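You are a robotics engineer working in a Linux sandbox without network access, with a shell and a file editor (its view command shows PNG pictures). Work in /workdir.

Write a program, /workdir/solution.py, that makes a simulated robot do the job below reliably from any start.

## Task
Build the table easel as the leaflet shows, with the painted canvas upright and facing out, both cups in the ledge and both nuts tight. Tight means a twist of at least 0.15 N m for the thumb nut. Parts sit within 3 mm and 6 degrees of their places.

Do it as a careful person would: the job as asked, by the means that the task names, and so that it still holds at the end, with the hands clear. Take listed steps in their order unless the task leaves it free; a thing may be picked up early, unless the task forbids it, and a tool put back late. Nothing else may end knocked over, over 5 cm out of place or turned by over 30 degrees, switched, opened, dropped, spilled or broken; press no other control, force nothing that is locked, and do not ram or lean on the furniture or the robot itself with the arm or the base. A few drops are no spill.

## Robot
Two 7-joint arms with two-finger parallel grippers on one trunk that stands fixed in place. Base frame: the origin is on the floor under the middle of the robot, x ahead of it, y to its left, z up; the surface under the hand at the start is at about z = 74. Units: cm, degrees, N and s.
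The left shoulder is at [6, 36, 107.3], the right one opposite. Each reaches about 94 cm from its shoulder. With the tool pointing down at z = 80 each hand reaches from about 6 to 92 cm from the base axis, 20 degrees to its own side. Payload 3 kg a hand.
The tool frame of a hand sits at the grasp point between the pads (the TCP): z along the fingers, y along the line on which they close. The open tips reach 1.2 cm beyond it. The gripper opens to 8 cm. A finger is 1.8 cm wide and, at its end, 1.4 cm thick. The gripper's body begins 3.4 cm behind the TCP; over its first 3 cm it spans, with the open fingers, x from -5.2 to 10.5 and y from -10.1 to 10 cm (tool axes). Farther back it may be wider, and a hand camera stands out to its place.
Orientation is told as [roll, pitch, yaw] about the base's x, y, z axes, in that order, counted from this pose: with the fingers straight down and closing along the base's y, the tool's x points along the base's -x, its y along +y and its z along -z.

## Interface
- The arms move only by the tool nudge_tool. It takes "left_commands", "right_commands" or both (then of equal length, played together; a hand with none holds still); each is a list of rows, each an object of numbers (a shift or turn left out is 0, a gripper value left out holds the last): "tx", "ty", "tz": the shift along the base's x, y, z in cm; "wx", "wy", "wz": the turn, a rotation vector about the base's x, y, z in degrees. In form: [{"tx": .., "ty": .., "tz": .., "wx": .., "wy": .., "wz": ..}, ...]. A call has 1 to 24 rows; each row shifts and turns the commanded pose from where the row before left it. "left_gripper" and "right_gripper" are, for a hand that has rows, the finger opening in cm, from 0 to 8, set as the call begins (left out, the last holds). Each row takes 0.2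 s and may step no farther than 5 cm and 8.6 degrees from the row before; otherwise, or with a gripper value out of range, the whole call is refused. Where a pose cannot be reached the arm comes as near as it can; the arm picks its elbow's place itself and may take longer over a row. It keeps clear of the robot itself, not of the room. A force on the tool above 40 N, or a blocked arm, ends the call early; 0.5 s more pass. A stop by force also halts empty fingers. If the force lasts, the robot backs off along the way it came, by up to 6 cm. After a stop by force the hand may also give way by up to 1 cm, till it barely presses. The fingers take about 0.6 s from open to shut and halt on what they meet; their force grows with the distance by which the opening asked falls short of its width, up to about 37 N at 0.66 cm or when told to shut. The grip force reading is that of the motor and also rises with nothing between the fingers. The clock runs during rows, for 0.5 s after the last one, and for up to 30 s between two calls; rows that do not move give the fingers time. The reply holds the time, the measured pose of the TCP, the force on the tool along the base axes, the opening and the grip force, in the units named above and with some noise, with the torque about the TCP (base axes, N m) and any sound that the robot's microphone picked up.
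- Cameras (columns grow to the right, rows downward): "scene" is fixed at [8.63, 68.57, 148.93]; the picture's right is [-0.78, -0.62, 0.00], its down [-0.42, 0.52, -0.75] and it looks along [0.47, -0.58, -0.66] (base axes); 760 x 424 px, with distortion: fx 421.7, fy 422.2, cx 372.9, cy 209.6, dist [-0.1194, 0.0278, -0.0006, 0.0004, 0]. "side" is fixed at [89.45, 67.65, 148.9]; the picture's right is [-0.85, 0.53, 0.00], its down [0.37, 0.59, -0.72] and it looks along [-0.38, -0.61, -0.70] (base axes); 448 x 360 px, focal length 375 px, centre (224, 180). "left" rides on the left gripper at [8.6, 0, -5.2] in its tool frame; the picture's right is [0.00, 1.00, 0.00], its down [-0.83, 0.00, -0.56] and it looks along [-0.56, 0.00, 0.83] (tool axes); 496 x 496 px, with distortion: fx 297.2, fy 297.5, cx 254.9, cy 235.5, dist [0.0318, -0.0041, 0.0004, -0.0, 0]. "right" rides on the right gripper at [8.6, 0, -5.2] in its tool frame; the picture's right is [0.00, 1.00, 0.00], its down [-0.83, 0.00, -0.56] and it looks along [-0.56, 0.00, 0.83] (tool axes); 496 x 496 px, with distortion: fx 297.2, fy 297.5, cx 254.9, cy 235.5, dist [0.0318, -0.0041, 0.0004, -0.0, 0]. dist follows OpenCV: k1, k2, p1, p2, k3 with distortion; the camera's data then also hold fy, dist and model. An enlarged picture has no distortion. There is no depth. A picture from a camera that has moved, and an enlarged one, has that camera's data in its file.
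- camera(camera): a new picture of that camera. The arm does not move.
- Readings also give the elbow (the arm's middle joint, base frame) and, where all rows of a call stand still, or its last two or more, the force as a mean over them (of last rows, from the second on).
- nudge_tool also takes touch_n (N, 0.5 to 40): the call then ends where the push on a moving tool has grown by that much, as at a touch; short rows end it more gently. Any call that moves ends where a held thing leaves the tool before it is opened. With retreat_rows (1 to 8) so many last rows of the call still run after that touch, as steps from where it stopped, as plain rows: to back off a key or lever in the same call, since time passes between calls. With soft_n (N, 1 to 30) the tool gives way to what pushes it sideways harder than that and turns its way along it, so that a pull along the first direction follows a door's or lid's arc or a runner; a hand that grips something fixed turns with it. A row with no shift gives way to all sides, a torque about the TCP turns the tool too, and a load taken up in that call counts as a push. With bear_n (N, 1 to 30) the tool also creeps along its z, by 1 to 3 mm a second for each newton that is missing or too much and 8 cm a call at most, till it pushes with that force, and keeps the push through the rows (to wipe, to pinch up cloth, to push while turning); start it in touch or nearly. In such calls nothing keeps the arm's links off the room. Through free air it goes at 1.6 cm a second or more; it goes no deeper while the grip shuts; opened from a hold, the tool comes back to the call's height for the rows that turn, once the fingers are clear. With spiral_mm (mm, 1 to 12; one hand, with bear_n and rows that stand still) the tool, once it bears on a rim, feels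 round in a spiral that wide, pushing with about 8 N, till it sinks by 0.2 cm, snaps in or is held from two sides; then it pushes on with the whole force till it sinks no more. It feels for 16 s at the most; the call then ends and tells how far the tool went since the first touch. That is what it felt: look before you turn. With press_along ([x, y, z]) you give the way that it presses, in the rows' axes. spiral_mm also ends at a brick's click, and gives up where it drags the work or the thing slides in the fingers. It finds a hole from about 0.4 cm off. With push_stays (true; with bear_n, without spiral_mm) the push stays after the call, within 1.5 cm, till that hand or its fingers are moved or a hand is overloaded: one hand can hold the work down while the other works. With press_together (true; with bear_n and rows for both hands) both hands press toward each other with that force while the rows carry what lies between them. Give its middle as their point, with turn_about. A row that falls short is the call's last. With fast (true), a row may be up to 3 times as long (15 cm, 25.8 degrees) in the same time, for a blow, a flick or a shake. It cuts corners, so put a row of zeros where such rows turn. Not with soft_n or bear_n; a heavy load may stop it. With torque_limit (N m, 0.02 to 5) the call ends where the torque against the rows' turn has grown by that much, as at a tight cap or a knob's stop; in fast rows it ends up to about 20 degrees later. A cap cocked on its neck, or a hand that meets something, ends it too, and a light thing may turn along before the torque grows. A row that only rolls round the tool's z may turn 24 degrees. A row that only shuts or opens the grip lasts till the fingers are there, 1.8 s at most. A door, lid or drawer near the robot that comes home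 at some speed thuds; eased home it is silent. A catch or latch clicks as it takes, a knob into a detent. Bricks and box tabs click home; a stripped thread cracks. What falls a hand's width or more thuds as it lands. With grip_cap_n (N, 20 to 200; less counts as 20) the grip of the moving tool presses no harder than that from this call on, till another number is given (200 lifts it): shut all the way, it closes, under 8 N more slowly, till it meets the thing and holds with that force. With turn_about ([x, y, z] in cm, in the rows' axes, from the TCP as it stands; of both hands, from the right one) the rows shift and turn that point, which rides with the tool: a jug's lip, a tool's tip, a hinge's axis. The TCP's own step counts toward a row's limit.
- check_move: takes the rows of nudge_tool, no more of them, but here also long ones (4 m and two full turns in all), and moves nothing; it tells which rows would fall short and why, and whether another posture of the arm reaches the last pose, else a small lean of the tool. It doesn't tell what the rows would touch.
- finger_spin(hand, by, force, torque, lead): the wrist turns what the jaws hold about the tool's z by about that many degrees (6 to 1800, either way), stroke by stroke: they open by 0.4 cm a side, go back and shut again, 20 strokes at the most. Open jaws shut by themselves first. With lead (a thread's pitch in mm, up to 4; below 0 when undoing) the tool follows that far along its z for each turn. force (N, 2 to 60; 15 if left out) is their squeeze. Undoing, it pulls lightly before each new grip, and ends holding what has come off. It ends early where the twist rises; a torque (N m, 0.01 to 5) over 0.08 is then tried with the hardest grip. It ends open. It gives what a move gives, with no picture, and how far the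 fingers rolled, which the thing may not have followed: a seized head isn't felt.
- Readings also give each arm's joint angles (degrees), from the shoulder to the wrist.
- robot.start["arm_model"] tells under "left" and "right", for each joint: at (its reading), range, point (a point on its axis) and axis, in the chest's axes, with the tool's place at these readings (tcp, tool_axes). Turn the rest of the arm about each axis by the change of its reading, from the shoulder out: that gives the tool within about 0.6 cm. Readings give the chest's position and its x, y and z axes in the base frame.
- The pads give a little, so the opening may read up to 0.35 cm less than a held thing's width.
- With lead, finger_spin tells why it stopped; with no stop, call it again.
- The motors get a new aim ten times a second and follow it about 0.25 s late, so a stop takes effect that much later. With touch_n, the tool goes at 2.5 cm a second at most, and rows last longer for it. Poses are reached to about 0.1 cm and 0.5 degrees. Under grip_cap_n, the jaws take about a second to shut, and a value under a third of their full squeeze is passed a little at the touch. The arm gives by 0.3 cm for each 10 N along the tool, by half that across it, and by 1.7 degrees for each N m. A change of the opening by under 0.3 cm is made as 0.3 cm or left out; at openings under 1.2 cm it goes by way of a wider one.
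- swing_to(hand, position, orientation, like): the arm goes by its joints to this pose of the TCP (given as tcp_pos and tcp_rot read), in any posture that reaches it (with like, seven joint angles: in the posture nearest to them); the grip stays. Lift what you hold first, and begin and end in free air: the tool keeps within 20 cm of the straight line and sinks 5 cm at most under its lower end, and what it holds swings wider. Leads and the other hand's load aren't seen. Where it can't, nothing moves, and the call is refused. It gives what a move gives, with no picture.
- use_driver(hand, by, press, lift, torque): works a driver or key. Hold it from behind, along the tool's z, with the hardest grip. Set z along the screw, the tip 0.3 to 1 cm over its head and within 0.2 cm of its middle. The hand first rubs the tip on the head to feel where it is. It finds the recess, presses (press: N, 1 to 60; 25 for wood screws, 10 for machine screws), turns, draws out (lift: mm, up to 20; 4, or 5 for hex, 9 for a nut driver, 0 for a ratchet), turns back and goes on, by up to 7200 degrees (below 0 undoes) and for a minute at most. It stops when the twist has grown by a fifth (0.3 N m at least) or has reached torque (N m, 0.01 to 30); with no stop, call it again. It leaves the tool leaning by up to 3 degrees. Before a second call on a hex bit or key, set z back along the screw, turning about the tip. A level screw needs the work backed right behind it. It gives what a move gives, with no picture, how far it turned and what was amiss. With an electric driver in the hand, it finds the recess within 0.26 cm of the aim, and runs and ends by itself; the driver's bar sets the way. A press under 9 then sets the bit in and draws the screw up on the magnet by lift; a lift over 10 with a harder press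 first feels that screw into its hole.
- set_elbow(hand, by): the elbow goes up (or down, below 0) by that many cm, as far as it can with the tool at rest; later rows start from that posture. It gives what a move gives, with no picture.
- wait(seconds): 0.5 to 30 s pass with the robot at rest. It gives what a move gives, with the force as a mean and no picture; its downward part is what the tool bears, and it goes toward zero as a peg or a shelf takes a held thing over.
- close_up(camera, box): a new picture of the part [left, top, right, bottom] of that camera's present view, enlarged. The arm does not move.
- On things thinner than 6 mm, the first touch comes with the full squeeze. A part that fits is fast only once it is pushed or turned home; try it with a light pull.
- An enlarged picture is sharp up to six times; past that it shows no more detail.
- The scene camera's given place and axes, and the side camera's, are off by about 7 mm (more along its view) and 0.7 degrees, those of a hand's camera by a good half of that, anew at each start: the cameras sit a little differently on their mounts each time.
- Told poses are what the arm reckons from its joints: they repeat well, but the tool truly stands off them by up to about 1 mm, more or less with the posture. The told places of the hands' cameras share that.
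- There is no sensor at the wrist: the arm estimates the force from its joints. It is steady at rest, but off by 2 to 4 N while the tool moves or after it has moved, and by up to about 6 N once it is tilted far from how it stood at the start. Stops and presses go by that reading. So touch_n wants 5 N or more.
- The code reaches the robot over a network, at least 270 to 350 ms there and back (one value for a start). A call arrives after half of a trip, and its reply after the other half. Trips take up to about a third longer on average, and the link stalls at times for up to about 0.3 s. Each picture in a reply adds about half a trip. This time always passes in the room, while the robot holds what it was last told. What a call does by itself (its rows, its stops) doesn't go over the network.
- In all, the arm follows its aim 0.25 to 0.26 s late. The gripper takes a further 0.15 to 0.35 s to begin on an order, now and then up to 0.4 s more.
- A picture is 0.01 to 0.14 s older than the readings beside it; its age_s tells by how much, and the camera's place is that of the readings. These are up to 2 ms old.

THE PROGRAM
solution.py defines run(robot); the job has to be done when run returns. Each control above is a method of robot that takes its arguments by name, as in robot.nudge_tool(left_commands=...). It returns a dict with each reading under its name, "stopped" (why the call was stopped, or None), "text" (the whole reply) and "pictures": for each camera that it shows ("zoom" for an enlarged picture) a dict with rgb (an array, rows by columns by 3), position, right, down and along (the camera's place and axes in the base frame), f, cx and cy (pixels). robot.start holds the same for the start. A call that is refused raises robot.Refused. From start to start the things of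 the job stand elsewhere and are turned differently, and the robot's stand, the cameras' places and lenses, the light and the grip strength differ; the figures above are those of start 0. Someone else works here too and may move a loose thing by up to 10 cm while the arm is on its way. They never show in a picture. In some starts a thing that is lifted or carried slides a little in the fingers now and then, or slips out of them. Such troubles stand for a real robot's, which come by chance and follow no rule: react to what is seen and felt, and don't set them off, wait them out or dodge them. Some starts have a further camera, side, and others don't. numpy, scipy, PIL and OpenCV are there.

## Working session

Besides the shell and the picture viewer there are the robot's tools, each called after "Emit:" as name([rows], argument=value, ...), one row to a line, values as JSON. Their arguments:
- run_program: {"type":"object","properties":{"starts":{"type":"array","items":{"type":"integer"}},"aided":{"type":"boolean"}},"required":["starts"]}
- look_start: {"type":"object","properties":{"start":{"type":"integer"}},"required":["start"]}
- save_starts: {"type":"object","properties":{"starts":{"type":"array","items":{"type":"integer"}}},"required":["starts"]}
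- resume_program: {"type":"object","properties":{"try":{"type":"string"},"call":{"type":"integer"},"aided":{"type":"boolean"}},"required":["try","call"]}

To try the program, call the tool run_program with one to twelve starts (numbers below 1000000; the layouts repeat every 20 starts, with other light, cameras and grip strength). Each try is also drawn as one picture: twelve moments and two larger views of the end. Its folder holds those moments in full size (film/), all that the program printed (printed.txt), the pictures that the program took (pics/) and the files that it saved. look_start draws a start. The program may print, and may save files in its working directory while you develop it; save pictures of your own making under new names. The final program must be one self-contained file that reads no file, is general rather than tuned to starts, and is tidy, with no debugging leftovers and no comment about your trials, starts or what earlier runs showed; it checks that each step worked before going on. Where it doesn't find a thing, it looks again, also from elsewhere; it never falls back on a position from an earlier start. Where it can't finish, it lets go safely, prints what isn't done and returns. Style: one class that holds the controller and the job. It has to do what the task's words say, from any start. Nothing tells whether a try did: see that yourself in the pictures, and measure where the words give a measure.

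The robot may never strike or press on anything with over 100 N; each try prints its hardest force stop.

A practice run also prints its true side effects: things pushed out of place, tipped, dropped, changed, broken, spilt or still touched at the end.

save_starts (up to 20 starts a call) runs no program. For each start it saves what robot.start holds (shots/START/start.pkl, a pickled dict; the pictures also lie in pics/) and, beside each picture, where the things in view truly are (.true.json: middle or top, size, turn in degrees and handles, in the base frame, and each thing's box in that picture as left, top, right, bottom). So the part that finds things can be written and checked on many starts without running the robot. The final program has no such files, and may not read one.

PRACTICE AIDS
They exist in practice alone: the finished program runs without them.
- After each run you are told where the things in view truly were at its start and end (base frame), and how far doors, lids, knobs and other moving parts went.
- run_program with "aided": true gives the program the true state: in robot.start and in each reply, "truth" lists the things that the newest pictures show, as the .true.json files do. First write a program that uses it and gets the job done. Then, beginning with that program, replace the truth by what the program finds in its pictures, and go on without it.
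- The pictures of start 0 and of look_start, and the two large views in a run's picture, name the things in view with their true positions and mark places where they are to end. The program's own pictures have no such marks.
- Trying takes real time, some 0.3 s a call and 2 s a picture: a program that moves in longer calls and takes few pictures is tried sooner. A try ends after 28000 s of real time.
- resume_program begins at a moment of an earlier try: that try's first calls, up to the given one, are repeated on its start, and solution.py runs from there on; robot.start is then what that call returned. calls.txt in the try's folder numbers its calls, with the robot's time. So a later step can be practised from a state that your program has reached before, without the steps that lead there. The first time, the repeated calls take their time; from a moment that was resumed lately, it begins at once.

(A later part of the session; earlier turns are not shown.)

```bash
cd /workdir && cat src/c_vision.py src/d_find.py
```

```text
    # ------------------------------------------------------------ pictures

    @staticmethod
    def told_camera(picture):
        return frame_of(picture["position"], picture["along"], picture["right"])

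    def camera(self, view):
        return view.told @ self.mount_error[view.hand]

    @staticmethod
    def project(lens, local):
        """Pixels of points that are given in the camera's frame."""
        return local[..., :2] / np.maximum(local[..., 2:], 0.5) * lens["f"] + [lens["cx"], lens["cy"]]

    def snap(self, hand, points=None, margin=1.0):
        """A picture from a hand's camera, enlarged to these points if any are given."""
        lens = self.lens[hand]
        size = np.array(lens["rgb"].shape[1::-1])
        low, high = np.zeros(2), size
        if points is not None:
            camera = self.tool(hand) @ self.mount[hand] @ self.mount_error[hand]
            local = apply(inverse(camera), points)
            pixels = np.clip(self.project(lens, local), 0, size)
            side = np.ptp(pixels, axis=0).max() + 2 * margin * lens["f"] / np.median(length(local))
            side = np.clip(side, size.min() / 5, size.min())
            low = np.clip((pixels.min(0) + pixels.max(0) - side) / 2, 0, size - side)
            high = low + side
        box = [int(value) for value in (*low, *high)]
        view = self.view_of(hand, self.robot.close_up(camera=hand, box=box)["pictures"]["zoom"])
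        self.bias[hand] = self.bias[hand] @ inverse(self.tool(hand)) @ view.frames[hand]
        return view

    def view_of(self, hand, picture):
        """A picture with its edges and colours, and what stood in view when it was taken."""
        rgb = cv2.GaussianBlur(picture["rgb"].astype(np.float32), (0, 0), 0.9)
        red, green, blue = np.moveaxis(rgb + 1, 2, 0)
        channels = np.dstack([rgb.mean(2), 0.8 * (red - blue), 0.8 * (green - (red + blue) / 2)])
        told = self.told_camera(picture)
        frames = {carrier: self.tool(carrier) for carrier in HANDS}
        frames[hand] = told @ inverse(self.mount[hand])
        view = Record(
            hand=hand, lens=picture, told=told, frames=frames, brightness=channels[..., 0],
            slopes=[cv2.Sobel(channels, -1, dx, 1 - dx, scale=1 / 8) for dx in (1, 0)],
            warmth=np.log(red / blue), greenness=np.log(green * green / (red * blue)) / 2,
            hands=self.bodies(gripper_solids(self.opening(hand))[:-1], frames[hand])
            + self.bodies(gripper_solids(self.opening(OTHER[hand])), frames[OTHER[hand]]))
        view.green = (view.greenness > 0.1) & (green > 1.04 * red)
        view.warm = (view.warmth > 0.36) & (red > 1.03 * green)
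        return view

    def blockers(self, view, without=None):
        """What may hide something in this view."""
        bodies = list(view.hands)
        for thing in self.things:
            if thing is not without and thing is not self.board:
                bodies += self.bodies(thing.shape.solids, self.frame(thing.carrier, view) @ thing.place)
        return bodies

    @staticmethod
    def hidden(points, eye, bodies, margin):
        """Which points have a body, grown by the margin, between them and the eye."""
        result = np.zeros(len(points), bool)
        rays = eye - points
        for body in bodies:
            share = np.clip(((body.middle - points) * rays).sum(1) / (rays * rays).sum(1), 0, 1)
            near = length(points + rays * share[:, None] - body.middle) < body.radius + 0.5
            if near.any():
                rate = rays[near] @ body.planes[:, :3].T + 1e-9
                cross = (margin - points[near] @ body.planes[:, :3].T - body.planes[:, 3]) / rate
                result[near] |= (np.where(rate < 0, cross, 0).max(1).clip(0)
                                 < np.where(rate > 0, cross, 1).min(1).clip(None, 1))
        return result

    # ------------------------------------------------------------ fitting a model to pictures

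    def edge_points(self, model, place, view, camera, blockers):
        """The model's edge points that show in a view, and how each moves across its edge."""
        eye = camera[:3, 3]
        facing = (model.normals * unit(apply(inverse(place), eye) - model.points)[:, None]).sum(2)
        outline = (facing.max(1) > 0) & (facing.min(1) <= 0)
        keep = np.flatnonzero(outline | (model.sharp & (facing.min(1) > 0) & (facing.max(1) > 0.15)))
        points = apply(place, model.points[keep])
        local = apply(inverse(camera), points)
        pixels = self.project(view.lens, local)
        ahead = apply(inverse(camera) @ place, model.points[keep] + 0.01 * model.along[keep])
        along = (self.project(view.lens, ahead) - pixels) * local[:, 2:] / view.lens["f"] / 0.01
        seen = ((pixels > 4) & (pixels < np.array(view.warm.shape[::-1]) - 5)).all(1)
        seen &= (local[:, 2] > 2) & (length(along) > 0.25)
        seen &= ~self.hidden(points, eye, self.bodies(model.solids, place), -0.02)
        seen[seen] = ~self.hidden(points[seen], eye, blockers, 0.1)
        across, local = unit(along[seen])[:, ::-1] * [1, -1], local[seen]
        rate = np.column_stack([across, -(across * local[:, :2]).sum(1) / local[:, 2]])
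        edge = model.edge[keep[seen]]
        return Record(points=points[seen], pixels=pixels[seen], across=across,
                      rate=rate * view.lens["f"] / local[:, 2:] @ camera[:3, :3].T,
                      scale=view.lens["f"] / local[:, 2], index=keep[seen],
                      weight=np.minimum(1, 4 / np.bincount(edge)[edge]) ** 0.5)

    @staticmethod
    def edge_profiles(view, marks, reach, colour):
        """How strong an edge the picture has at each pixel step across the model's edges."""
        across = marks.across[:, None]
        along = across[..., ::-1] * [1, -1]
        spots = marks.pixels[:, None] + np.arange(-reach, reach + 1)[:, None] * across

        def sample(image, offset):
            return cv2.remap(image, (spots + offset).astype(np.float32), None, cv2.INTER_LINEAR)

        dx, dy = (sum(sample(s, k * along) for k in (-2, 0, 2)) / 3 for s in view.slopes)
        strength = length(dx * across[..., :1] + dy * across[..., 1:])
        strength -= 1.2 * length(dx * along[..., :1] + dy * along[..., 1:])
        if colour == "warm":
            warm = view.warm.astype(np.float32)
            strength *= np.maximum(sample(warm, 3 * across), sample(warm, -3 * across))
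        return strength.clip(0)

    @staticmethod
    def motion_rates(marks, frame):
        """Pixels that each edge point moves per cm and per degree along a frame's axes."""
        spin = np.radians(np.cross(marks.points - frame[:3, 3], marks.rate))
        return np.hstack([marks.rate @ frame[:3, :3], spin @ frame[:3, :3]])

    def best_alignment(self, profiles, rates, weights, middle):
        """The change, in standard deviations, that puts most edge points on edges."""
        reach = profiles.shape[1] // 2
        response = profiles / (profiles + 4)
        rows = np.arange(len(profiles))[:, None]
        mean, spread = np.zeros(len(middle)), np.eye(len(middle))
        for width in np.geomspace(max(reach / 8, 1.5), 1, 6):
            wide = ndimage.maximum_filter1d(response, 2 * int(width) + 1, axis=1)
            wide = (ndimage.gaussian_filter1d(wide, width, axis=1) + response / 3) * weights[:, None]
            trials = self.random.multivariate_normal(mean, spread, 700, method="cholesky")
            trials[0], trials[1] = mean, 0
            columns = np.clip(np.rint(rates @ trials.T).astype(int) + reach, 0, 2 * reach)
            scores = wide[rows, columns].sum(0) / weights.sum()
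            best = trials[np.argsort(0.003 * ((trials - middle) ** 2).sum(1) - scores)[:25]]
            mean, spread = best[:8].mean(0), 1.3 * np.cov(best.T) + 0.04 * spread
        return best[0]

    @staticmethod
    def nearest_edges(profiles):
        """Offset and strength of the edge that lies nearest the middle of each profile."""
        steps = np.arange(1, profiles.shape[1] - 1) - profiles.shape[1] // 2
        before, here, after = profiles[:, :-2], profiles[:, 1:-1], profiles[:, 2:]
        merit = np.where((here >= before) & (here > after), here, 0) * np.exp(-steps ** 2 / 8)
        pick = (np.arange(len(profiles)), merit.argmax(1))
        bend = np.minimum(before[pick] - 2 * here[pick] + after[pick], -1e-6)
        offset = steps[pick[1]] + np.clip((before[pick] - after[pick]) / bend / 2, -1, 1)
        return offset, here[pick] * (merit[pick] > 0)

    def fit(self, thing, views, slack, axes=np.eye(4), search=True, calibrate=False):
        """The thing's place that agrees best with the edges in the views.

        slack: how far off it may be, in cm and degrees along the axes. With calibrate, the
        camera's mount is fitted too. The result's support is the share of the edges found.
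        """
        model = thing.shape
        pivot = axes if thing.carrier in HANDS else placed_at(axes, apply(thing.place, model.middle))
        blockers = [self.blockers(view, thing) for view in views]
        slack = np.r_[slack, [0.4] * 6 * calibrate, [0.04] * 3 * len(views)]
        state, searches = np.zeros(len(slack)), 2 * search
        for step in range(searches + 5):
            change = state * slack
            place = pivot @ pose(change[:3], change[3:6]) @ inverse(pivot) @ thing.place
            remount = pose(change[6:9], change[9:12]) if calibrate else np.eye(4)
            marks, rates = [], []
            for number, view in enumerate(views):
                wobble = slice(len(slack) - 3 * number - 3, len(slack) - 3 * number)
                camera = shifted(self.camera(view) @ remount, change[wobble] * (len(views) > 2))
                frame = self.frame(thing.carrier, view)
                marks.append(self.edge_points(model, frame @ place, view, camera, blockers[number]))
                rate = np.zeros((len(marks[-1].points), len(slack)))
                rate[:, :6] = self.motion_rates(marks[-1], frame @ pivot)
                if calibrate:
                    rate[:, 6:12] = -self.motion_rates(marks[-1], camera)
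                rate[:, wobble] = -marks[-1].rate * (len(views) > 2)
                rates.append(rate * slack)
            rates = np.concatenate(rates)
            if len(rates) < 8:
                return Record(place=thing.place, support=0, supports=[0] * len(views), found=0)
            narrow = 0.3 ** step
            reach = int(np.clip(2.5 * narrow * np.median(length(rates)), 6, 90))
            profiles = np.concatenate([
                self.edge_profiles(view, mark, reach if step < searches else 5, model.colour)
                for view, mark in zip(views, marks) if len(mark.points)])
            weights = np.concatenate([mark.weight for mark in marks])
            if step < searches:
                free = 12 if calibrate else 6
                state[:free] += narrow * self.best_alignment(
                    profiles, narrow * rates[:, :free], weights, -state[:free] / narrow * (step == 0))
                continue
            offsets, strengths = self.nearest_edges(profiles)
            tolerance = 0.6 + 0.008 * np.concatenate([mark.scale for mark in marks])
            trust = weights * strengths / (strengths + 5) / (0.6 * tolerance) ** 2
            update = np.zeros(len(state))
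            for _ in range(4):
                misses = (offsets - rates @ update) / tolerance
                heavy = rates.T * (trust / (1 + misses ** 2) ** 1.5)
                normal = heavy @ rates + np.eye(len(state))
                update = np.linalg.solve(normal, heavy @ offsets - state)
            state += update
        found = weights * (np.abs(misses) < 1.3) * np.minimum(1, strengths / 2.5)
        cuts = np.cumsum([len(mark.points) for mark in marks])[:-1]
        return Record(place=place, remount=remount, found=found.sum(), marks=marks,
                      support=found.sum() / weights.sum(),
                      doubt=np.sqrt(np.diag(np.linalg.inv(normal)))[:6] * slack[:6],
                      supports=[part.sum() / max(whole.sum(), 4) for part, whole in
                                zip(np.split(found, cuts), np.split(weights, cuts))])

    # ------------------------------------------------------------ finding the parts

    def survey(self, shift=(0, 0, 0)):
        """Pictures of the whole table from above."""
        views = []
        for hand in HANDS:
            if not self.held(hand):
                self.park(OTHER[hand])
                for spot in SURVEY_SPOTS[hand]:
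                    tool = pose(turn=18 * Y) @ TOOL_DOWN
                    self.travel(hand, placed_at(tool @ self.mount[hand], np.add(spot, shift))
                                @ inverse(self.mount[hand]), grip=8)
                    views.append(self.snap(hand))
        return views

    def plans(self, views, layer, height, masked=True):
        """Each view's layer laid on the table's grid at a height; NaN where it is hidden."""
        cells = np.dstack([*np.meshgrid(*GRID, indexing="ij"), np.full(GRID_SIZE, height)])
        result = []
        for view in views:
            to_camera = inverse(self.camera(view))
            covered = np.zeros(view.warm.shape, np.uint8)
            for body in self.blockers(view) if masked else view.hands:
                local = apply(to_camera, body.corners)
                if local[:, 2].min() > 1:
                    outline = cv2.convexHull(self.project(view.lens, local).astype(np.int32))
                    cv2.fillConvexPoly(covered, outline, 1)
            image = np.where(cv2.dilate(covered, np.ones((7, 7))), np.nan, layer(view))
            pixels = self.project(view.lens, apply(to_camera, cells)).astype(np.float32)
            result.append(cv2.remap(image.astype(np.float32), pixels, None, cv2.INTER_LINEAR,
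                                    borderValue=np.nan))
        return np.array(result)

    @staticmethod
    def merged(plans, unseen=0.2):
        count = np.isfinite(plans).sum(0)
        return np.where(count, np.nansum(plans, 0) / np.maximum(count, 1), unseen).astype(np.float32)

    @staticmethod
    def stencil(solids, frame, border):
        """Weights that add up a plan inside these solids' outline and subtract it just outside."""
        outlines = [apply(frame, body.corners)[:, 1::-1] / CELL for body in solids]
        half = int(max(np.abs(outline).max() for outline in outlines) + border / CELL + 3)
        inside = np.zeros((2 * half + 1,) * 2, np.uint8)
        for outline in outlines:
            fine = np.rint((outline + half) * 16).astype(np.int32)
            cv2.fillConvexPoly(inside, cv2.convexHull(fine), 1, shift=4)
        distance = cv2.distanceTransform(1 - inside, cv2.DIST_L2, 3) * CELL
        ring = (distance > 0.2) & (distance < border)
        return (inside / inside.sum() - ring / ring.sum()).astype(np.float32)

    @staticmethod
    def peaks(score, count, gap):
        """The places and values of a plan's highest hills."""
        tops = np.argwhere((score == cv2.dilate(score, np.ones((int(gap / CELL) | 1,) * 2)))
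                           & (score > score.max() / 10))
        tops = tops[np.argsort(-score[tuple(tops.T)])[:count]]
        return [(np.array([GRID[0][i], GRID[1][j], 0]), score[i, j]) for i, j in tops]

    @staticmethod
    def resting(model, up, yaw, spot=(0, 0, 0)):
        """The part's pose with this axis up, its middle over the spot and its foot at it."""
        frame = pose(turn=yaw * Z) @ pose(turn=180 * X if up[2] < -0.9 else swing(up, Z))
        middle, foot = apply(frame, model.middle), apply(frame, model.corners)[:, 2].min()
        return shifted(frame, np.subtract(spot, [*middle[:2], foot]))

    def matches(self, model, up, plan, allowed, border=1.0, yaws=None, count=4):
        """The best places for the part's outline in a plan, each with its score."""
        if yaws is None:
            yaws = np.linspace(0, 360, 2 * int(12 + 2 * model.size), endpoint=False)
        found = []
        for yaw in yaws:
            kernel = self.stencil(model.solids, self.resting(model, up, yaw), border)
            score = cv2.filter2D(plan, -1, kernel, borderType=cv2.BORDER_REPLICATE) * allowed
            found += [(value, yaw, spot) for spot, value in self.peaks(score, count, 3)]
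        chosen = []
        for value, yaw, spot in sorted(found, key=lambda match: -match[0]):
            if len(chosen) < count and value > 0.3 and not any(
                    length(spot - s) < 2 and abs((yaw - y + 180) % 360 - 180) < 25 + 400 * (
                        len(model.turns) > 4) for _, y, s in chosen):
                chosen.append((value, yaw, spot))
        return chosen

    def nearest_views(self, views, point, count=3):
        def offside(view):
            pixel = self.project(view.lens, apply(inverse(self.camera(view)), point))
            return length(pixel - np.array(view.warm.shape[::-1]) * [0.5, 0.4])
        return sorted(views, key=offside)[:count]

    def fit_guess(self, kind, place, views):
        """Fits a part from a guessed place; it lies level unless it crosses the board's edge."""
        trial = Record(kind=kind, shape=SHAPES[kind], place=place, carrier=None)
        levels = {self.surface_under(point) for point in apply(place, trial.shape.corners)}
        slack = [0.4, 0.4, 0.04, 0.1, 0.1, 3] if len(levels) == 1 else [0.4, 0.4, 0.3, 4, 4, 3]
        return self.fit(trial, self.nearest_views(views, apply(place, trial.shape.middle)), slack)

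    def find_furniture(self, views):
        """Finds the table's green top, the parts board on it and the leaflet behind that."""
        green = self.merged(self.plans(views, lambda view: view.green, TABLE_TOP), 0)
        patches = ndimage.label(ndimage.binary_opening(green > 0.6, iterations=3))[0]
        large = (np.bincount(patches.ravel()) * CELL ** 2 > 100)[patches] & (patches > 0)
        if not large.any():
            raise RuntimeError("the table is not in view")
        self.table = cv2.fillConvexPoly(np.zeros(GRID_SIZE, np.uint8), cv2.convexHull(
            np.argwhere(large)[:, ::-1].astype(np.int32)), 1)
        found = self.matches(SHAPES["board"], Z, 1 - green, self.table, 3, range(-120, -59))
        if not found:
            raise RuntimeError("the parts board is not in view")
        _, yaw, spot = found[0]
        self.board = self.add_thing("board", pose(spot + TABLE_TOP * Z, yaw * Z))
        self.locate(self.board, self.nearest_views(views, self.board.place[:3, 3], 6),
                    [0.7, 0.7, 0.02, 0.01, 0.01, 0.7], needed=0)
        white = self.merged(self.plans(views, self.whiteness, TABLE_TOP), 0)
        foot = Record(solids=[prism(rectangle(0, 0, 42, 6), 0, 1)], middle=np.zeros(3), turns=[0],
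                      corners=np.zeros((1, 3)))
        found = self.matches(foot, Z, 1 - green + white, self.table, 3, range(-120, -59, 2))
        for _, yaw, spot in found:
            if apply(inverse(self.board.place), spot)[1] > 18:
                self.add_thing("leaflet", pose(spot + TABLE_TOP * Z, yaw * Z) @ pose(-3 * Y))
                break

    @staticmethod
    def whiteness(view):
        return (view.brightness > 1.3 * np.median(view.brightness)) & ~view.warm & ~view.green

    def missing(self, kind):
        return SHAPES[kind].count - sum(thing.kind == kind for thing in self.things)

    def spot_parts(self, kind, views):
        """Adds the parts of this kind that the survey shows and that aren't known yet."""
        model, guesses, count = SHAPES[kind], [], 3 + 2 * self.missing(kind)
        allowed = cv2.dilate(self.table, np.ones((9, 9)))
        for up in model.rests:
            top = TABLE_TOP + BOARD_THICKNESS + np.ptp(model.corners @ up)
            if model.colour == "white":
                plan = self.merged(self.plans(views, self.whiteness, top)) ** 3
            else:
                plan = self.merged(self.plans(views, lambda view: view.warm, top - 0.3))
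            yaws = [0] if len(model.turns) > 4 else None
            for value, yaw, spot in self.matches(model, up, plan, allowed, yaws=yaws, count=count):
                guesses.append((value, self.resting(model, up, yaw,
                                                    spot + self.surface_under(spot) * Z)))
        fits = []
        for value, place in sorted(guesses, key=lambda guess: -guess[0])[:count + 2]:
            fit = self.fit_guess(kind, place, views)
            fits.append((value * fit.support * min(1, fit.found / 15), fit))
        for _, fit in sorted(fits, key=lambda rated: -rated[0]):
            if self.missing(kind) and fit.support > 0.45 and self.is_vacant(model, fit.place):
                self.add_thing(kind, fit.place)

    def is_vacant(self, model, place):
        """Whether the part could be at this place without lying inside another one."""
        core = apply(place, (model.corners + 2 * model.middle) / 3)
        return self.clearance(core, self.obstacles([self.board]), 0) > -0.1

    def glints(self, views):
        """Places where something small and grey, such as a steel cup, stands out on the table."""
        def corners(view):
            strength = cv2.cornerMinEigenVal(view.brightness / np.median(view.brightness), 5)
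            return np.sqrt(strength.clip(0)) * (1 - cv2.dilate(np.uint8(view.warm), np.ones((9, 9))))

        plans = self.plans(views, corners, TABLE_TOP + 2.7)
        seen = np.isfinite(plans)
        blurred = np.array([cv2.GaussianBlur(plan, (0, 0), 1 / CELL) for plan in np.nan_to_num(plans)])
        score = np.exp(self.merged(np.where(seen, np.log(blurred + 1e-3), np.nan), -7))
        score -= cv2.medianBlur(cv2.resize(score, None, fx=0.2, fy=0.2), 5).repeat(5, 0).repeat(5, 1) * 2
        return self.peaks(score * cv2.dilate(self.table, np.ones((13, 13))), 8, 5)
```

```bash
cd /workdir && cat src/e_plan.py src/f_handle.py src/g_job.py
```

```text
    # ------------------------------------------------------------ planning

    def effort(self, hand, tool, opening, bodies, rise=0):
        """The cost of bringing the open hand to this pose, from behind and from above."""
        points = self.hand_points(opening)
        swept = np.concatenate([apply(tool, points - back * Z) for back in (0, 2, 5, BACK_OFF)]
                               + [apply(tool, points) + up * Z for up in np.arange(2, rise + 4, 2)])
        room = self.clearance(swept, [body for body in bodies if body.owner is not self.board], 0)
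        ground = self.clearance(swept, [body for body in bodies if body.owner is self.board])
        if room < 0.1 or ground < -0.2:
            return np.inf
        tools = [tool, tool @ pose(-BACK_OFF * Z)] + [shifted(tool, (rise + 4) * Z)] * (rise > 0)
        return 0.4 / room + self.strain(hand, tools, bodies)

    def ways_to_take(self, thing, holds):
        """Each hand and hold that can take the thing, with its cost, cheapest first."""
        bodies, ways = self.obstacles([thing]), []
        for hand, hold in itertools.product(HANDS, holds):
            tool = thing.place @ hold.frame
            for play in (1.6, 0.9) if tool[2, 2] < -0.5 else ():
                cost = self.effort(hand, tool, hold.width + play, bodies) + (1.6 - play)
                ways.append(Record(thing=thing, hand=hand, cost=cost,
                                   hold=Record(frame=hold.frame, width=hold.width, play=play)))
                if cost < 1.5:
                    break
        return sorted((way for way in ways if way.cost < np.inf), key=lambda way: way.cost)

    def way_to_seat(self, thing, hand, hold, seat, known):
        """The cost of seating the part with this hold, and the turn of the seat that suits it."""
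        bodies, options = self.obstacles([thing]), []
        for turn in thing.shape.turns:
            goal = seat @ pose(turn=turn * Z)
            key = (hand, *np.rint(10.1 * goal @ hold.frame).astype(int).flat)
            if key not in known:
                known[key] = self.effort(hand, self.base.place @ goal @ hold.frame,
                                         hold.width + 1, bodies, thing.shape.lead)
            options.append((known[key], goal))
        return min(options, key=lambda option: option[0])

    def direct_way(self, things, seat, known):
        """The cheapest way for one hand to take one of these parts to the seat, or None."""
        ways = [way for thing in things for way in self.ways_to_take(thing, thing.shape.grasps)]
        for way in ways:
            cost, way.seat = self.way_to_seat(way.thing, way.hand, way.hold, seat, known)
            way.cost += cost
        return min((way for way in ways if way.cost < 5), key=lambda way: way.cost, default=None)

    def handover_way(self, things, seat, known):
        """The cheapest way for one hand to lift a part and the other to seat it, or None."""
        options = []
        for way in (way for thing in things for way in self.ways_to_take(thing, thing.shape.lifts)):
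            giver = self.bodies(gripper_solids(way.hold.width + 1), way.hold.frame)
            for hold in way.thing.shape.grasps:
                points = apply(hold.frame, self.hand_points(hold.width + hold.play))
                room = self.clearance(points, giver, -np.inf)
                if room > 0.15:
                    cost, goal = self.way_to_seat(way.thing, OTHER[way.hand], hold, seat, known)
                    options.append((way.cost + cost + 0.3 / room, way, hold, goal))
        for cost, way, hold, goal in sorted(options, key=lambda option: option[0])[:6]:
            way.meeting = self.meeting_place(way, hold) if cost < np.inf else None
            if way.meeting is not None:
                way.second_hold, way.seat = hold, goal
                return way
        return None

    def meeting_place(self, way, hold):
        """A pose of the part in the air at which the second hand can take it over, or None."""
        first, second = way.hold.frame[:3, 2], hold.frame[:3, 2]
        across = first - second + 0.05 * (hold.frame[:3, 3] - way.hold.frame[:3, 3])
        to_part = inverse(frame_of(way.thing.shape.middle, -first - second, across))
        upright = frame_of((0, 0, 0), Z, -SIDE[way.hand] * Y)
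        bodies, best = self.obstacles([way.thing]), (2.5, None)
        x = np.clip(self.board.place[0, 3], 50, 56)
        options = itertools.product((96, 102, 108), (-4, 6), (0, -30, 30, -60, 60), (0, -25, 25))
        for dislike, (z, y, yaw, lean) in sorted(
                ((o[0] - 96) / 40 + abs(o[2]) / 300 + abs(o[3]) / 200, o) for o in options):
            place = pose((x, y, z), yaw * Z) @ pose(turn=lean * Y) @ upright @ to_part
            room = self.clearance(apply(place, self.part_points[way.thing.kind]), bodies, enough=4)
            cost = dislike if room >= 4 else np.inf
            for hand, grip in ((way.hand, way.hold), (OTHER[way.hand], hold)):
                if cost < best[0] - 0.3:
                    cost += self.effort(hand, place @ grip.frame, grip.width + 2, bodies)
                else:
                    cost = np.inf
            best = min(best, (cost, place), key=lambda option: option[0])
        return best[1]

    def free_places(self, thing, near, turns=(0,)):
        """Places on the board, clear of the easel and the other things, nearest to a point first."""
        bodies = self.obstacles([thing, self.board]) + self.bodies([WORK_SPACE], self.site())
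        up = max(thing.shape.rests, key=lambda axis: (thing.place[:3, :3] @ axis)[2])
        level = pose(turn=swing(thing.place[:3, :3] @ up, Z)) @ thing.place
        yaw = heading(level @ inverse(self.resting(thing.shape, up, 0)))
        options = []
        for x, y, turn in itertools.product(range(-38, 39, 2), range(-12, 13, 2), turns):
            spot = apply(self.board.place, (x, y, BOARD_THICKNESS))
            place = self.resting(thing.shape, up, yaw + turn, spot)
            on_board = np.abs(apply(inverse(self.board.place) @ place, thing.shape.corners))
            if (on_board[:, :2] < (40, 14)).all():
                room = self.clearance(apply(place, self.part_points[thing.kind]), bodies, 0, 5)
                if room > 2:
                    options.append((length(spot - near) - 6 * room + abs(turn) / 30, place))
        chosen = []
        for _, place in sorted(options, key=lambda option: option[0]):
            if len(chosen) < 40 and all(np.abs(place - other).max() > 0.7 and (
                    length(place[:3, 3] - other[:3, 3]) > 5 or np.abs(place - other)[:, :3].max() > 0.3)
                    for other in chosen):
                chosen.append(place)
        return chosen

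    # ------------------------------------------------------------ looking closely

    def viewpoint(self, hand, point, distance, yaw, pitch):
        """The tool's pose that has the point in the clear part of the camera's view."""
        tool = pose(turn=yaw * Z) @ pose(turn=pitch * Y) @ TOOL_DOWN
        return shifted(tool, point - apply(tool @ self.mount[hand], distance * unit([0, -0.14, 1])))

    def look_at(self, hand, points, distance, yaw=0, pitch=18, without=None):
        """A picture of these points from the reachable viewpoint that is nearest the one asked."""
        bodies, middle = self.obstacles([self.held(hand)], [OTHER[hand]]), points.mean(0)
        screens = [body for body in bodies if body.owner is not without
                   and body.corners[:, 2].max() > points[:, 2].max() + 2]
        options = []
        for turn, lower in itertools.product(range(-180, 180, 30), (0, 16, 32, -16)):
            tool = self.viewpoint(hand, middle, distance, yaw + turn, pitch - lower)
            covered = self.hidden(points, (tool @ self.mount[hand])[:3, 3], screens, 0).mean()
            options.append((abs(turn) / 60 + abs(lower) / 20 + 8 * covered, tool))
        for _, tool in sorted(options, key=lambda option: option[0]):
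            if (self.clearance(apply(tool, self.hand_points(8)), bodies) > 2
                    and self.strain(hand, [tool], bodies) < 1.2):
                self.travel(hand, tool, grip=None if self.held(hand) else 8)
                return self.snap(hand, points, 2)
        raise RuntimeError(f"the {hand} hand has no viewpoint")

    def corners_of(self, thing):
        return apply(self.where(thing), thing.shape.corners)

    def nearest_hand(self, point):
        return min(HANDS, key=lambda hand: length((point - self.arms[hand]["point"][0])[:2]))

    def locate(self, thing, views, slack, axes=np.eye(4), needed=0.4):
        """Corrects the thing's place from pictures, the last of which has to show it there."""
        result = self.fit(thing, views, slack, axes)
        if result.supports[-1] < needed:
            raise RuntimeError(f"the {thing.kind} is not where it was expected")
        thing.place = result.place

    def calibrate(self, hand):
        """Measures how the camera sits on the hand, from views of one part from all sides."""
        self.park(OTHER[hand])
        thing = min(self.loose("base") + self.loose("rail") + self.loose("stretcher"), key=lambda t: (
            length((t.place[:3, 3] - self.arms[hand]["point"][0])[:2]) - 1.5 * t.shape.size))
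        views = [self.look_at(hand, self.corners_of(thing), distance, -SIDE[hand] * yaw, pitch)
                 for distance, yaw, pitch in
                 [(30, -60, 10), (38, 0, 30), (26, 0, -5), (30, 90, 18), (28, 170, 10)]]
        for slack in (0.5, 0.2):
            result = self.fit(thing, views, [slack] * 3 + [2] * 3, calibrate=True)
            if min(result.supports) < 0.45:
                raise RuntimeError(f"the views of the {thing.kind} disagree")
            thing.place = result.place
            self.mount_error[hand] = self.mount_error[hand] @ result.remount

    # ------------------------------------------------------------ taking and letting go

    def set_grip(self, hand, opening):
        self.follow(hand, [], grip=opening, rest=6)

    def take(self, hand, thing, hold):
        """Closes a hand on a thing that lies in the room or is in the other hand."""
        views, in_air = [], thing.carrier in HANDS
        for back, slack in ((BACK_OFF, 0.5), (3.5, 0.2)):
            goal = self.where(thing) @ hold.frame @ pose(-back * Z)
            if views:
                self.move(hand, goal)
            else:
                self.travel(hand, goal, grip=hold.width + hold.play)
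            views.append(self.snap(hand, self.corners_of(thing), 1.5))
            if in_air:
                self.locate(thing, views, [slack / 2] * 3 + [1] * 3, thing.place @ hold.frame)
            else:
                self.locate(thing, views, [slack, slack, 0.15, 1, 1, 8 * slack])
        goal = self.where(thing) @ hold.frame
        self.move(hand, goal @ pose(-1.5 * Z), step=1)
        self.follow(hand, [goal], step=0.4, touch_n=8)
        if length(self.tool(hand)[:3, 3] - goal[:3, 3]) > 0.45:
            raise RuntimeError(f"the fingers met something on their way round the {thing.kind}")
        self.set_grip(hand, 0)
        if not -0.55 < self.opening(hand) - hold.width < 0.3:
            self.set_grip(hand, hold.width + hold.play)
            raise RuntimeError(f"the fingers did not close on the {thing.kind}")
        giver = thing.carrier
        self.hand_to(hand, thing)
        self.centre_in_hand(thing, hold)
        if in_air:
            self.let_go(giver)
            self.park(giver)
        else:
            self.move(hand, shifted(self.tool(hand), 4 * Z), step=1.5)
        self.check_hold(hand)

    @staticmethod
    def centre_in_hand(thing, hold):
        """The pads set the part square and midway between them."""
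        place = pose(turn=swing(thing.place[:3, :3] @ hold.frame[:3, 1], Y)) @ thing.place
        thing.place = shifted(place, -(place @ hold.frame)[1, 3] * Y)
        thing.width = hold.width

    def check_hold(self, hand, view=None):
        """Measures how the part sits in the fingers; it may have slid."""
        thing = self.held(hand)
        if self.opening(hand) < thing.width - 0.6:
            raise RuntimeError(f"the {thing.kind} slipped out of the fingers")
        view = view or self.snap(hand, self.corners_of(thing))
        self.locate(thing, [view], [0.15, 0.06, 0.15, 0.4, 2, 0.4])

    def let_go(self, hand):
        """Opens the fingers a little and draws them back."""
        self.set_grip(hand, self.opening(hand) + 1.2)
        self.move(hand, self.tool(hand) @ pose(-BACK_OFF * Z), step=2)

    def move(self, hand, goal, step=2.5):
        """A short, straight move through free air."""
        stopped = self.follow(hand, [goal], step=step)
        if stopped:
            raise RuntimeError(f"the {hand} hand was stopped ({stopped})")

    def set_down(self, hand, place):
        """Lowers the held thing on this place till it touches, and leaves it there."""
        thing = self.held(hand)
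        self.travel(hand, shifted(place, 1.5 * Z) @ inverse(thing.place))
        self.check_hold(hand)
        goal = place @ inverse(thing.place)
        self.move(hand, shifted(goal, 0.7 * Z))
        self.follow(hand, [shifted(goal, -0.2 * Z)], step=0.15, touch_n=5)
        self.hand_to(None, thing)
        thing.place = placed_at(thing.place, [*thing.place[:2, 3], place[2, 3]])
        self.let_go(hand)

    def carry(self, thing, places):
        """Moves a thing to the first of these places that one hand can bring it to."""
        bodies = self.obstacles([thing])
        ways = self.ways_to_take(thing, thing.shape.grasps + thing.shape.lifts)[:8]
        for place in places:
            for way in ways:
                if self.effort(way.hand, place @ way.hold.frame, way.hold.width + 1.2, bodies) < 2:
                    self.park(OTHER[way.hand])
                    self.take(way.hand, thing, way.hold)
                    return self.set_down(way.hand, place)
        raise RuntimeError(f"there is no way to move the {thing.kind}")

    # ------------------------------------------------------------ putting a part in its place

    def hover(self, thing, seat, gap):
        """The tool's pose that has the held part this far over the mouth of its seat."""
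        return shifted(self.base.place @ seat, (thing.shape.lead + gap) * Z) @ inverse(thing.place)

    def guides(self, kind, seat):
        """What a part has to meet, where that isn't the base itself."""
        if kind in ("canvas", "cup"):
            return [thing for thing in self.things if thing.kind == "ledge"]
        return [Record(kind="stud", shape=SHAPES["stud"], place=pose((x, 0, 2.6)), carrier="base")
                for x in (6, -6) if kind == "rail" or kind == "nut" and x * seat[0, 3] > 0]

    def find_seat(self, kind, seat, views, slack):
        """Finds the base in the views, and corrects the seat for the play of the parts on it."""
        guides = self.guides(kind, seat)
        result = self.fit(self.base, views, [slack, slack, 0.1, 0.1, 0.1, 4 * slack])
        if result.support > 0.4 and result.found > 20:
            self.base.place = result.place
        elif not guides:
            raise RuntimeError("the base is not where it was expected")
        moves = []
        for guide in guides:
            result = self.fit(guide, views, [0.15, 0.15, 0.1, 0.01, 0.01, 0.01 * guide.shape.size])
            if result.support > 0.35:
                moves.append(result.place @ inverse(guide.place))
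        if guides and not moves:
            raise RuntimeError(f"the {guides[0].kind} is not where it was expected")
        return between(moves[0], moves[-1], 0.5) @ seat if moves else seat

    def line_up(self, hand, seat):
        """Brings the held part over its seat, with both in the same pictures; returns the seat."""
        thing, views, found = self.held(hand), [], seat
        for back, slack in ((6, 0.3), (2, 0.1), (0, 0.05)):
            aside = pose(-0.9 * min(back, 4) * Y * (thing.kind == "rail"))
            goal = self.hover(thing, aside @ found, 0.6) @ pose(-back * Z)
            if views:
                self.move(hand, goal)
            else:
                self.travel(hand, goal)
            views.append(self.snap(hand))
            self.check_hold(hand, views[-1])
            if thing.kind in ("rail", "nut") and back:
                views += [self.snap(hand, self.corners_of(stud)) for stud in self.guides(thing.kind, seat)]
            found = self.find_seat(thing.kind, seat, views, slack)
        self.settle(hand, self.hover(thing, found, 0.4))
        return found

    def shortfall(self, hand, seat):
        """How far the held part is above its seat."""
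        thing = self.held(hand)
        return (self.where(thing) - self.base.place @ seat)[2, 3]

    def push_home(self, hand, seat):
        thing = self.held(hand)
        sink = self.shortfall(hand, seat) + 0.2
        self.follow(hand, [shifted(self.tool(hand), -sink * Z)], step=0.2, touch_n=8)
        if self.shortfall(hand, seat) > 0.35:
            self.follow(hand, [], rest=4, bear_n=12, spiral_mm=4, press_along=[0, 0, -1])
        self.follow(hand, [], rest=6, bear_n=20, press_along=[0, 0, -1])
        if self.shortfall(hand, seat) > 0.35:
            self.move(hand, self.hover(thing, seat, 2), step=1)
            raise RuntimeError(f"the {thing.kind} did not go in")

    def fetch(self, kind, seat):
        """Gets a part of this kind into a hand that can seat it; returns that hand and the seat."""
        known = {}
        way = self.direct_way(self.loose(kind), seat, known)
        if way:
            self.park(OTHER[way.hand])
            self.take(way.hand, way.thing, way.hold)
            return way.hand, way.seat
        way = self.handover_way(self.loose(kind), seat, known)
        if not way:
            raise RuntimeError(f"there is no way to take the {kind}")
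        self.park(OTHER[way.hand])
        self.take(way.hand, way.thing, way.hold)
        self.travel(way.hand, way.meeting @ inverse(way.thing.place))
        self.check_hold(way.hand)
        self.take(OTHER[way.hand], way.thing, way.second_hold)
        return OTHER[way.hand], way.seat

    def screw_on(self, hand, seat):
        self.follow(hand, [shifted(self.tool(hand), -1.0 * Z)], step=0.1, touch_n=5)
        self.shortfall(hand, seat)
        self.snap(hand, self.corners_of(self.held(hand)))
        self.follow(hand, [], rest=4, bear_n=6, press_along=[0, 0, -1])
        self.shortfall(hand, seat)
        for _ in range(4):
            self.act("finger_spin", hand=hand, by=1800, lead=1, torque=0.22)
            self.shortfall(hand, seat)
            self.snap(hand, self.corners_of(self.held(hand)))
            if "tight" in self.readings["text"]:
                break

    def mount_part(self, kind, seat):
        hand, seat = self.fetch(kind, seat)
        thing = self.held(hand)
        found = self.line_up(hand, seat)
        if kind == "nut":
            self.screw_on(hand, found)
        else:
            self.push_home(hand, found)
        thing.carrier, thing.place = "base", seat
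        self.let_go(hand)
        view = self.snap(hand)
        self.find_seat(kind, seat, [view], 0.2)
        self.fit(thing, [view], [0.15, 0.15, 0.15, 1, 1, 1])

    # ------------------------------------------------------------ the job

    def take_stock(self, views, kinds=("canvas", "base", "ledge", "rail", "upright", "stretcher", "brace", "nut")):
        """Brings the list of loose things up to date from a survey."""
        self.things = [thing for thing in self.things if thing.carrier is not None]
        self.find_furniture(views)
        for kind in kinds:
            if self.missing(kind):
                self.spot_parts(kind, views)
        self.base = next(iter(self.loose("base")), None)

    def site(self):
        """The base's place for the build: on the board, between the parts, facing the robot."""
        board = self.board.place
        back = np.clip(52 - board[0, 3], -4.5, 4.5)
        return board @ pose((-3, back, BOARD_THICKNESS))

    def prepare(self):
        views = self.survey()
        self.take_stock(views, ("canvas", "base", "rail"))
        for hand in HANDS:
            self.calibrate(hand)
        self.take_stock(views)

    def position_base(self):
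        zone = self.bodies([WORK_SPACE], self.site())
        for thing in self.loose("cup") + self.loose("nut"):
            if self.clearance(self.corners_of(thing), zone, 0) < 1:
                self.carry(thing, self.free_places(thing, thing.place[:3, 3]))
        self.carry(self.base, [self.site()])
        hand = self.nearest_hand(self.base.place[:3, 3])
        view = self.look_at(hand, self.corners_of(self.base), 32)
        self.locate(self.base, [view], [0.3, 0.3, 0.05, 0.1, 0.1, 2])
```

```bash
cd /workdir && cat src/x_dev.py src/x_run1.py src/devtools.py tmp/ed.py tmp/log.sh tmp/plan.py tmp/truth.py tmp/mont.py; cat tmp/dev.json; ls tmp runs shots; df -h . | tail -1
```

```text
import json, pickle, time, os, traceback
np.set_printoptions(precision=2, suppress=True, linewidth=170)
CFG = json.load(open('/workdir/tmp/dev.json'))


class Proxy:
    def __init__(s, robot, n=0):
        s.robot = robot; s.n = n; s.start = robot.start; s.Refused = robot.Refused; s.truth = robot.start.get('truth')
    def __getattr__(s, name):
        f = getattr(s.robot, name)
        def call(**k):
            s.n += 1
            r = f(**k)
            s.last = r
            return r
        return call


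class Dev(EaselBuilder):
    verbose = CFG.get('verbose', 1)
    def log(self, *a):
        if self.verbose: print(f'[{self.robot.n}]', *a)
    def view_of(self, hand, picture):
        v = super().view_of(hand, picture); v.n = self.robot.n
        v.state = pickle.dumps(self.state())
        if CFG.get('keep', 1): pickle.dump((hand, picture, v.state), open(f'v{v.n:03d}.pkl', 'wb'))
        return v
    def state(self):
        things = [{k: v for k, v in vars(t).items() if k != 'shape'} for t in self.things]
        d = {k: v for k, v in vars(self).items() if k not in ('robot', 'things', 'base', 'board', 'lens', 'readings', 'body_points', 'finger_points', 'part_points', 'table')}
        return dict(d=d, things=things, n=self.robot.n, table=None if self.table is None else np.packbits(self.table),
                    readings={k: v for k, v in self.readings.items() if k not in ('pictures', 'truth')})
    def restore(self, st):
        vars(self).update(st['d']); self.readings = st['readings']
        self.table = None if st['table'] is None else np.unpackbits(st['table'])[:GRID_SIZE[0] * GRID_SIZE[1]].reshape(GRID_SIZE)
        self.things = [Record(**t, shape=SHAPES[t['kind']]) for t in st['things']]
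        self.base = next((t for t in self.things if t.kind == 'base'), None)
        self.board = next((t for t in self.things if t.kind == 'board'), None)
    def checkpoint(self, name):
        pickle.dump((self.state(), {h: dict(self.lens[h]) for h in HANDS}), open(f'state_{name}.pkl', 'wb'))
        print(f'== {name} at call {self.robot.n} cpu {time.process_time():.0f}')
    def fit(self, thing, views, slack, *a, **k):
        r = super().fit(thing, views, slack, *a, **k)
        if any(thing is t for t in self.things) or thing.kind == 'stud':
            sh = apply(r.place, thing.shape.middle) - apply(thing.place, thing.shape.middle); tu = difference(thing.place, r.place)[1]
            if self.verbose > 1 or min(r.supports) < 0.5:
                self.log(f'  fit {thing.kind}@{thing.carrier} v{getattr(views[-1], "n", 0)} sup', np.array(r.supports), 'n=%d' % r.found, 'd', sh, tu.round(1), 'sd', r.doubt[:3] if r.found else '')
            if r.found and CFG.get('keep', 1):
                v = views[-1]; f = f'o{v.n:03d}.png'
                im = cv2.imread(f) if os.path.exists(f) else cv2.resize(v.lens['rgb'][:, :, ::-1], None, fx=1.5, fy=1.5)
                for u in r.marks[-1].pixels: cv2.circle(im, tuple(np.rint((u + .5) * 1.5 - .5).astype(int).tolist()), 1, (255, 0, 0) if thing.carrier in HANDS else (0, 0, 255), -1)
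                cv2.imwrite(f, im)
        return r
    def act(self, control, **a):
        s = super().act(control, **a)
        hand = a.get('hand') or ('left' if 'left_commands' in a else 'right')
        opts = {k: v for k, v in a.items() if not k.endswith('commands')}
        if s or (self.verbose > 1 and (set(opts) & {'bear_n', 'touch_n', 'by'})):
            self.log(' ', control, hand, opts, '->', s, 'F', self.readings[hand + '_wrist_force'], 'at', self.tool(hand)[:3, 3], 'op', self.opening(hand))
        if ('spiral_mm' in a or control == 'finger_spin') and self.verbose > 1 or 'thud' in self.readings['text'] or 'click' in self.readings['text']:
            self.log('   text:', [l for l in self.readings['text'].split('\n') if not l.startswith(('left_', 'right_', 'chest', 'clock'))])
        return s
    def can_follow(self, hand, path):
        ok = super().can_follow(hand, path)
        if not ok: self.log('  cannot follow', hand, 'to', path[-1][:3, 3].round(), 'top %.0f' % max(p[2, 3] for p in path), getattr(self.robot, 'last', {}).get('text', '')[:200])
        return ok
    def shortfall(self, *a):
        r = super().shortfall(*a)
        if self.verbose > 1: self.log('  shortfall %.2f' % r)
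        return r
    def take(self, hand, thing, hold):
        t = self.where(thing) @ hold.frame
        self.log('take', thing.kind, hand, 'at', t[:3, 3].round(1), 'z', t[:3, 2], 'x', t[:3, 0])
        return super().take(hand, thing, hold)
    def show(self):
        print('; '.join(f'{t.kind} {apply(self.where(t), t.shape.middle).round(1)}' for t in self.things if t.carrier != 'base'))


def make(robot):
    if 'arm_model' in robot.start and not CFG.get('state'):
        return Dev(Proxy(robot))
    st, lens = pickle.load(open(CFG['state'], 'rb'))
    p = Proxy(robot, st['n'])
    p.start = {**st['readings'], 'pictures': lens}
    b = Dev(p); b.restore(st)
    return b


def offline(f, start=None):
    st = pickle.load(open(f, 'rb'))
    st = st[0] if len(st) == 2 else pickle.loads(st[2])
    i = int(f.split('_start')[1].split('/')[0])
    class R: Refused = Exception
    R.start = pickle.load(open(f'/workdir/shots/{i % 20}/start.pkl', 'rb'))
    b = Dev(Proxy(R)); b.restore({**st, 'd': {**st['d']}})
    CFG['keep'] = 0
    return b
def run(robot):
    b = make(robot)
    first = CFG.get('first', -2)
    try:
        if first <= -2:
            b.prepare(); b.show()
            for h in HANDS: print(h, difference(np.eye(4), b.mount_error[h]))
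            b.checkpoint('-1')
        if first <= -1:
            b.position_base(); b.checkpoint('0')
        for i, (kind, seat) in enumerate(STEPS):
            if first <= i < CFG.get('last', 99):
                b.mount_part(kind, seat); b.checkpoint(str(i + 1))
    except RuntimeError:
        print(traceback.format_exc()[-700:])
import sys,pickle,json,glob,os,time
def load_src(names=None):
    src=''.join(open(f).read() for f in sorted(glob.glob('/workdir/src/[a-m]_*.py')))
    for n in names or []: src+='\n\n'+open(f'/workdir/src/{n}.py').read()
    g={'__name__':'sol'}; exec(compile(src,'/workdir/tmp/joined.py','exec'),g); open('/workdir/tmp/joined.py','w').write(src); return g
class FakeRobot:
    class Refused(Exception): pass
    def __init__(s,i): s.start=pickle.load(open(f'/workdir/shots/{i%20}/start.pkl','rb'))
sys.path.insert(0,'/workdir/tmp')
from truth import truth
def load_survey(b,f):
    vs=[]
    for hand,lens,frames in pickle.load(open(f,'rb')):
        b.readings=dict(b.readings)
        for h in ('left','right'):
            T=frames[h]; b.readings[h+'_tcp_pos']=T[:3,3]
            from scipy.spatial.transform import Rotation
            import numpy as np
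            b.readings[h+'_tcp_rot']=Rotation.from_matrix(T[:3,:3]@np.diag([-1,1,-1])).as_euler('xyz',degrees=True)
        vs.append(b.view_of(hand,lens))
    return vs
def sub(p,*pairs):
    p='/workdir/src/'+p+'.py'
    s=open(p).read()
    for a,b in zip(pairs[::2],pairs[1::2]):
        assert a in s,(p,a)
        s=s.replace(a,b)
    open(p,'w').write(s)
def cut(p,start,end,new):
    p='/workdir/src/'+p+'.py'
    s=open(p).read()
    a=s.index(start); b=s.index(end,a) if end else len(s)
    open(p,'w').write(s[:a]+new+s[b:])
#!/bin/bash
# log.sh RUN [grep pattern]
f=$(ls -d /workdir/runs/$1* | tail -1)/printed.txt
sed 's/stopped in row.*as the tool got/TOUCH/; s/  */ /g; s/\[ /[/g' $f | grep -E "${2:-.}" | cut -c1-${3:-220}
# offline planning from a saved state: plan.py state.pkl first_step
import sys; sys.path.insert(0,'src')
from devtools import *
globals().update(load_src(['x_dev']))
b=offline(sys.argv[1])
def why(hand,tool,opening,thing,rise=0):
    points=b.hand_points(opening); bodies=b.obstacles([thing])
    swept = np.concatenate([apply(tool, points - back * Z) for back in (0, 2, 5, BACK_OFF)]+ [apply(tool, points) + up * Z for up in np.arange(2, rise + 4, 2)])
    c={}
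    for x in bodies:
        r=b.clearance(swept,[x],0)
        if r<.7: c[x.owner.kind]=round(float(min(r,c.get(x.owner.kind,9))),2)
    q=b.posture(hand,tool)
    print('  ',hand,'z',tool[:3,2],c,None if q is None else q.round(),'%.2f %.2f %.2f'%(b.strain(hand,[tool]),b.strain(hand,[tool],bodies),b.effort(hand,tool,opening,bodies,rise)))
for n,(kind,seat) in list(enumerate(STEPS))[int(sys.argv[2]):]:
    if not b.loose(kind): continue
    t=time.time(); known={}
    w=b.direct_way(b.loose(kind),seat,known) or b.handover_way(b.loose(kind),seat,known)
    if w is None: print(n,kind,'NONE'); th=b.loose(kind)[0]
    else:
        th=w.thing; print(n,kind,w.hand,'%.2f'%w.cost,th.place[:2,3],getattr(w,'meeting',np.zeros((4,4)))[:3,3],'%.1fs'%(time.time()-t))
    if str(n) in sys.argv[3:]:
        for hand in HANDS:
            for h in th.shape.grasps+th.shape.lifts:
                if (th.place@h.frame)[2,2]<-.5: why(hand,th.place@h.frame,h.width+1.6,th)
        print('  place')
        for hand in HANDS:
            for h in th.shape.grasps: why(hand,b.base.place@seat@h.frame,h.width+1,th,th.shape.lead)
    th.carrier='base'; th.place=seat
import json,glob
def truth(i):
    out={}
    for f in glob.glob(f'/workdir/shots/{i}/pics/*.true.json'):
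        for t in json.load(open(f))['things']:
            out[(t['name'],tuple(t['centre']))]=t
    return sorted(out.values(),key=lambda t:(t['name'],t['centre']))
import sys,glob
from PIL import Image, ImageDraw
def mont(files,cols,out='/workdir/tmp/a.png',rot=180,size=496):
    rows=-(-len(files)//cols)
    W=Image.new('RGB',(size*cols,size*rows))
    for i,f in enumerate(files):
        im=Image.open(f).convert('RGB').rotate(rot); k=size/max(im.size)
        im=im.resize((int(im.size[0]*k),int(im.size[1]*k)),Image.LANCZOS)
        ImageDraw.Draw(im).text((3,3),f.split('/')[-1],fill=(255,0,0))
        W.paste(im,(i%cols*size,i//cols*size))
    W.save(out)
if __name__=='__main__':
    mont(sys.argv[4:],int(sys.argv[1]),rot=int(sys.argv[2]),size=int(sys.argv[3]))
{"verbose":2,"first":7,"last":11,"state":"/workdir/runs/015_start10/state_7.pkl"}
runs:
002_start4
003_start0
004_start0
005_start0
006_start0
007_start10
007_start12
008_start10
008_start12
008_start15
008_start19
009_start10
010_start10
011_start10
012_start10
013_start10
014_start10
015_start10
016_start10

shots:
0
1
10
11
12
13
14
15
16
17
18
19
2
3
4
5
6
7
8
9

tmp:
a.png
all.png
b.png
cal.py
cal0.pkl
dev.json
ed.py
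geo.py
joined.py
lib.py
log.sh
meas.py
mont.py
plan.py
st.pkl
t1.py
t10.py
t2.py
t3.py
t4.py
t5.py
t6.pkl
t6.py
t7.py
t8.py
t9.py
truth.py
v1.py
/dev/vda        252G  2.0G   80G   3% /
```

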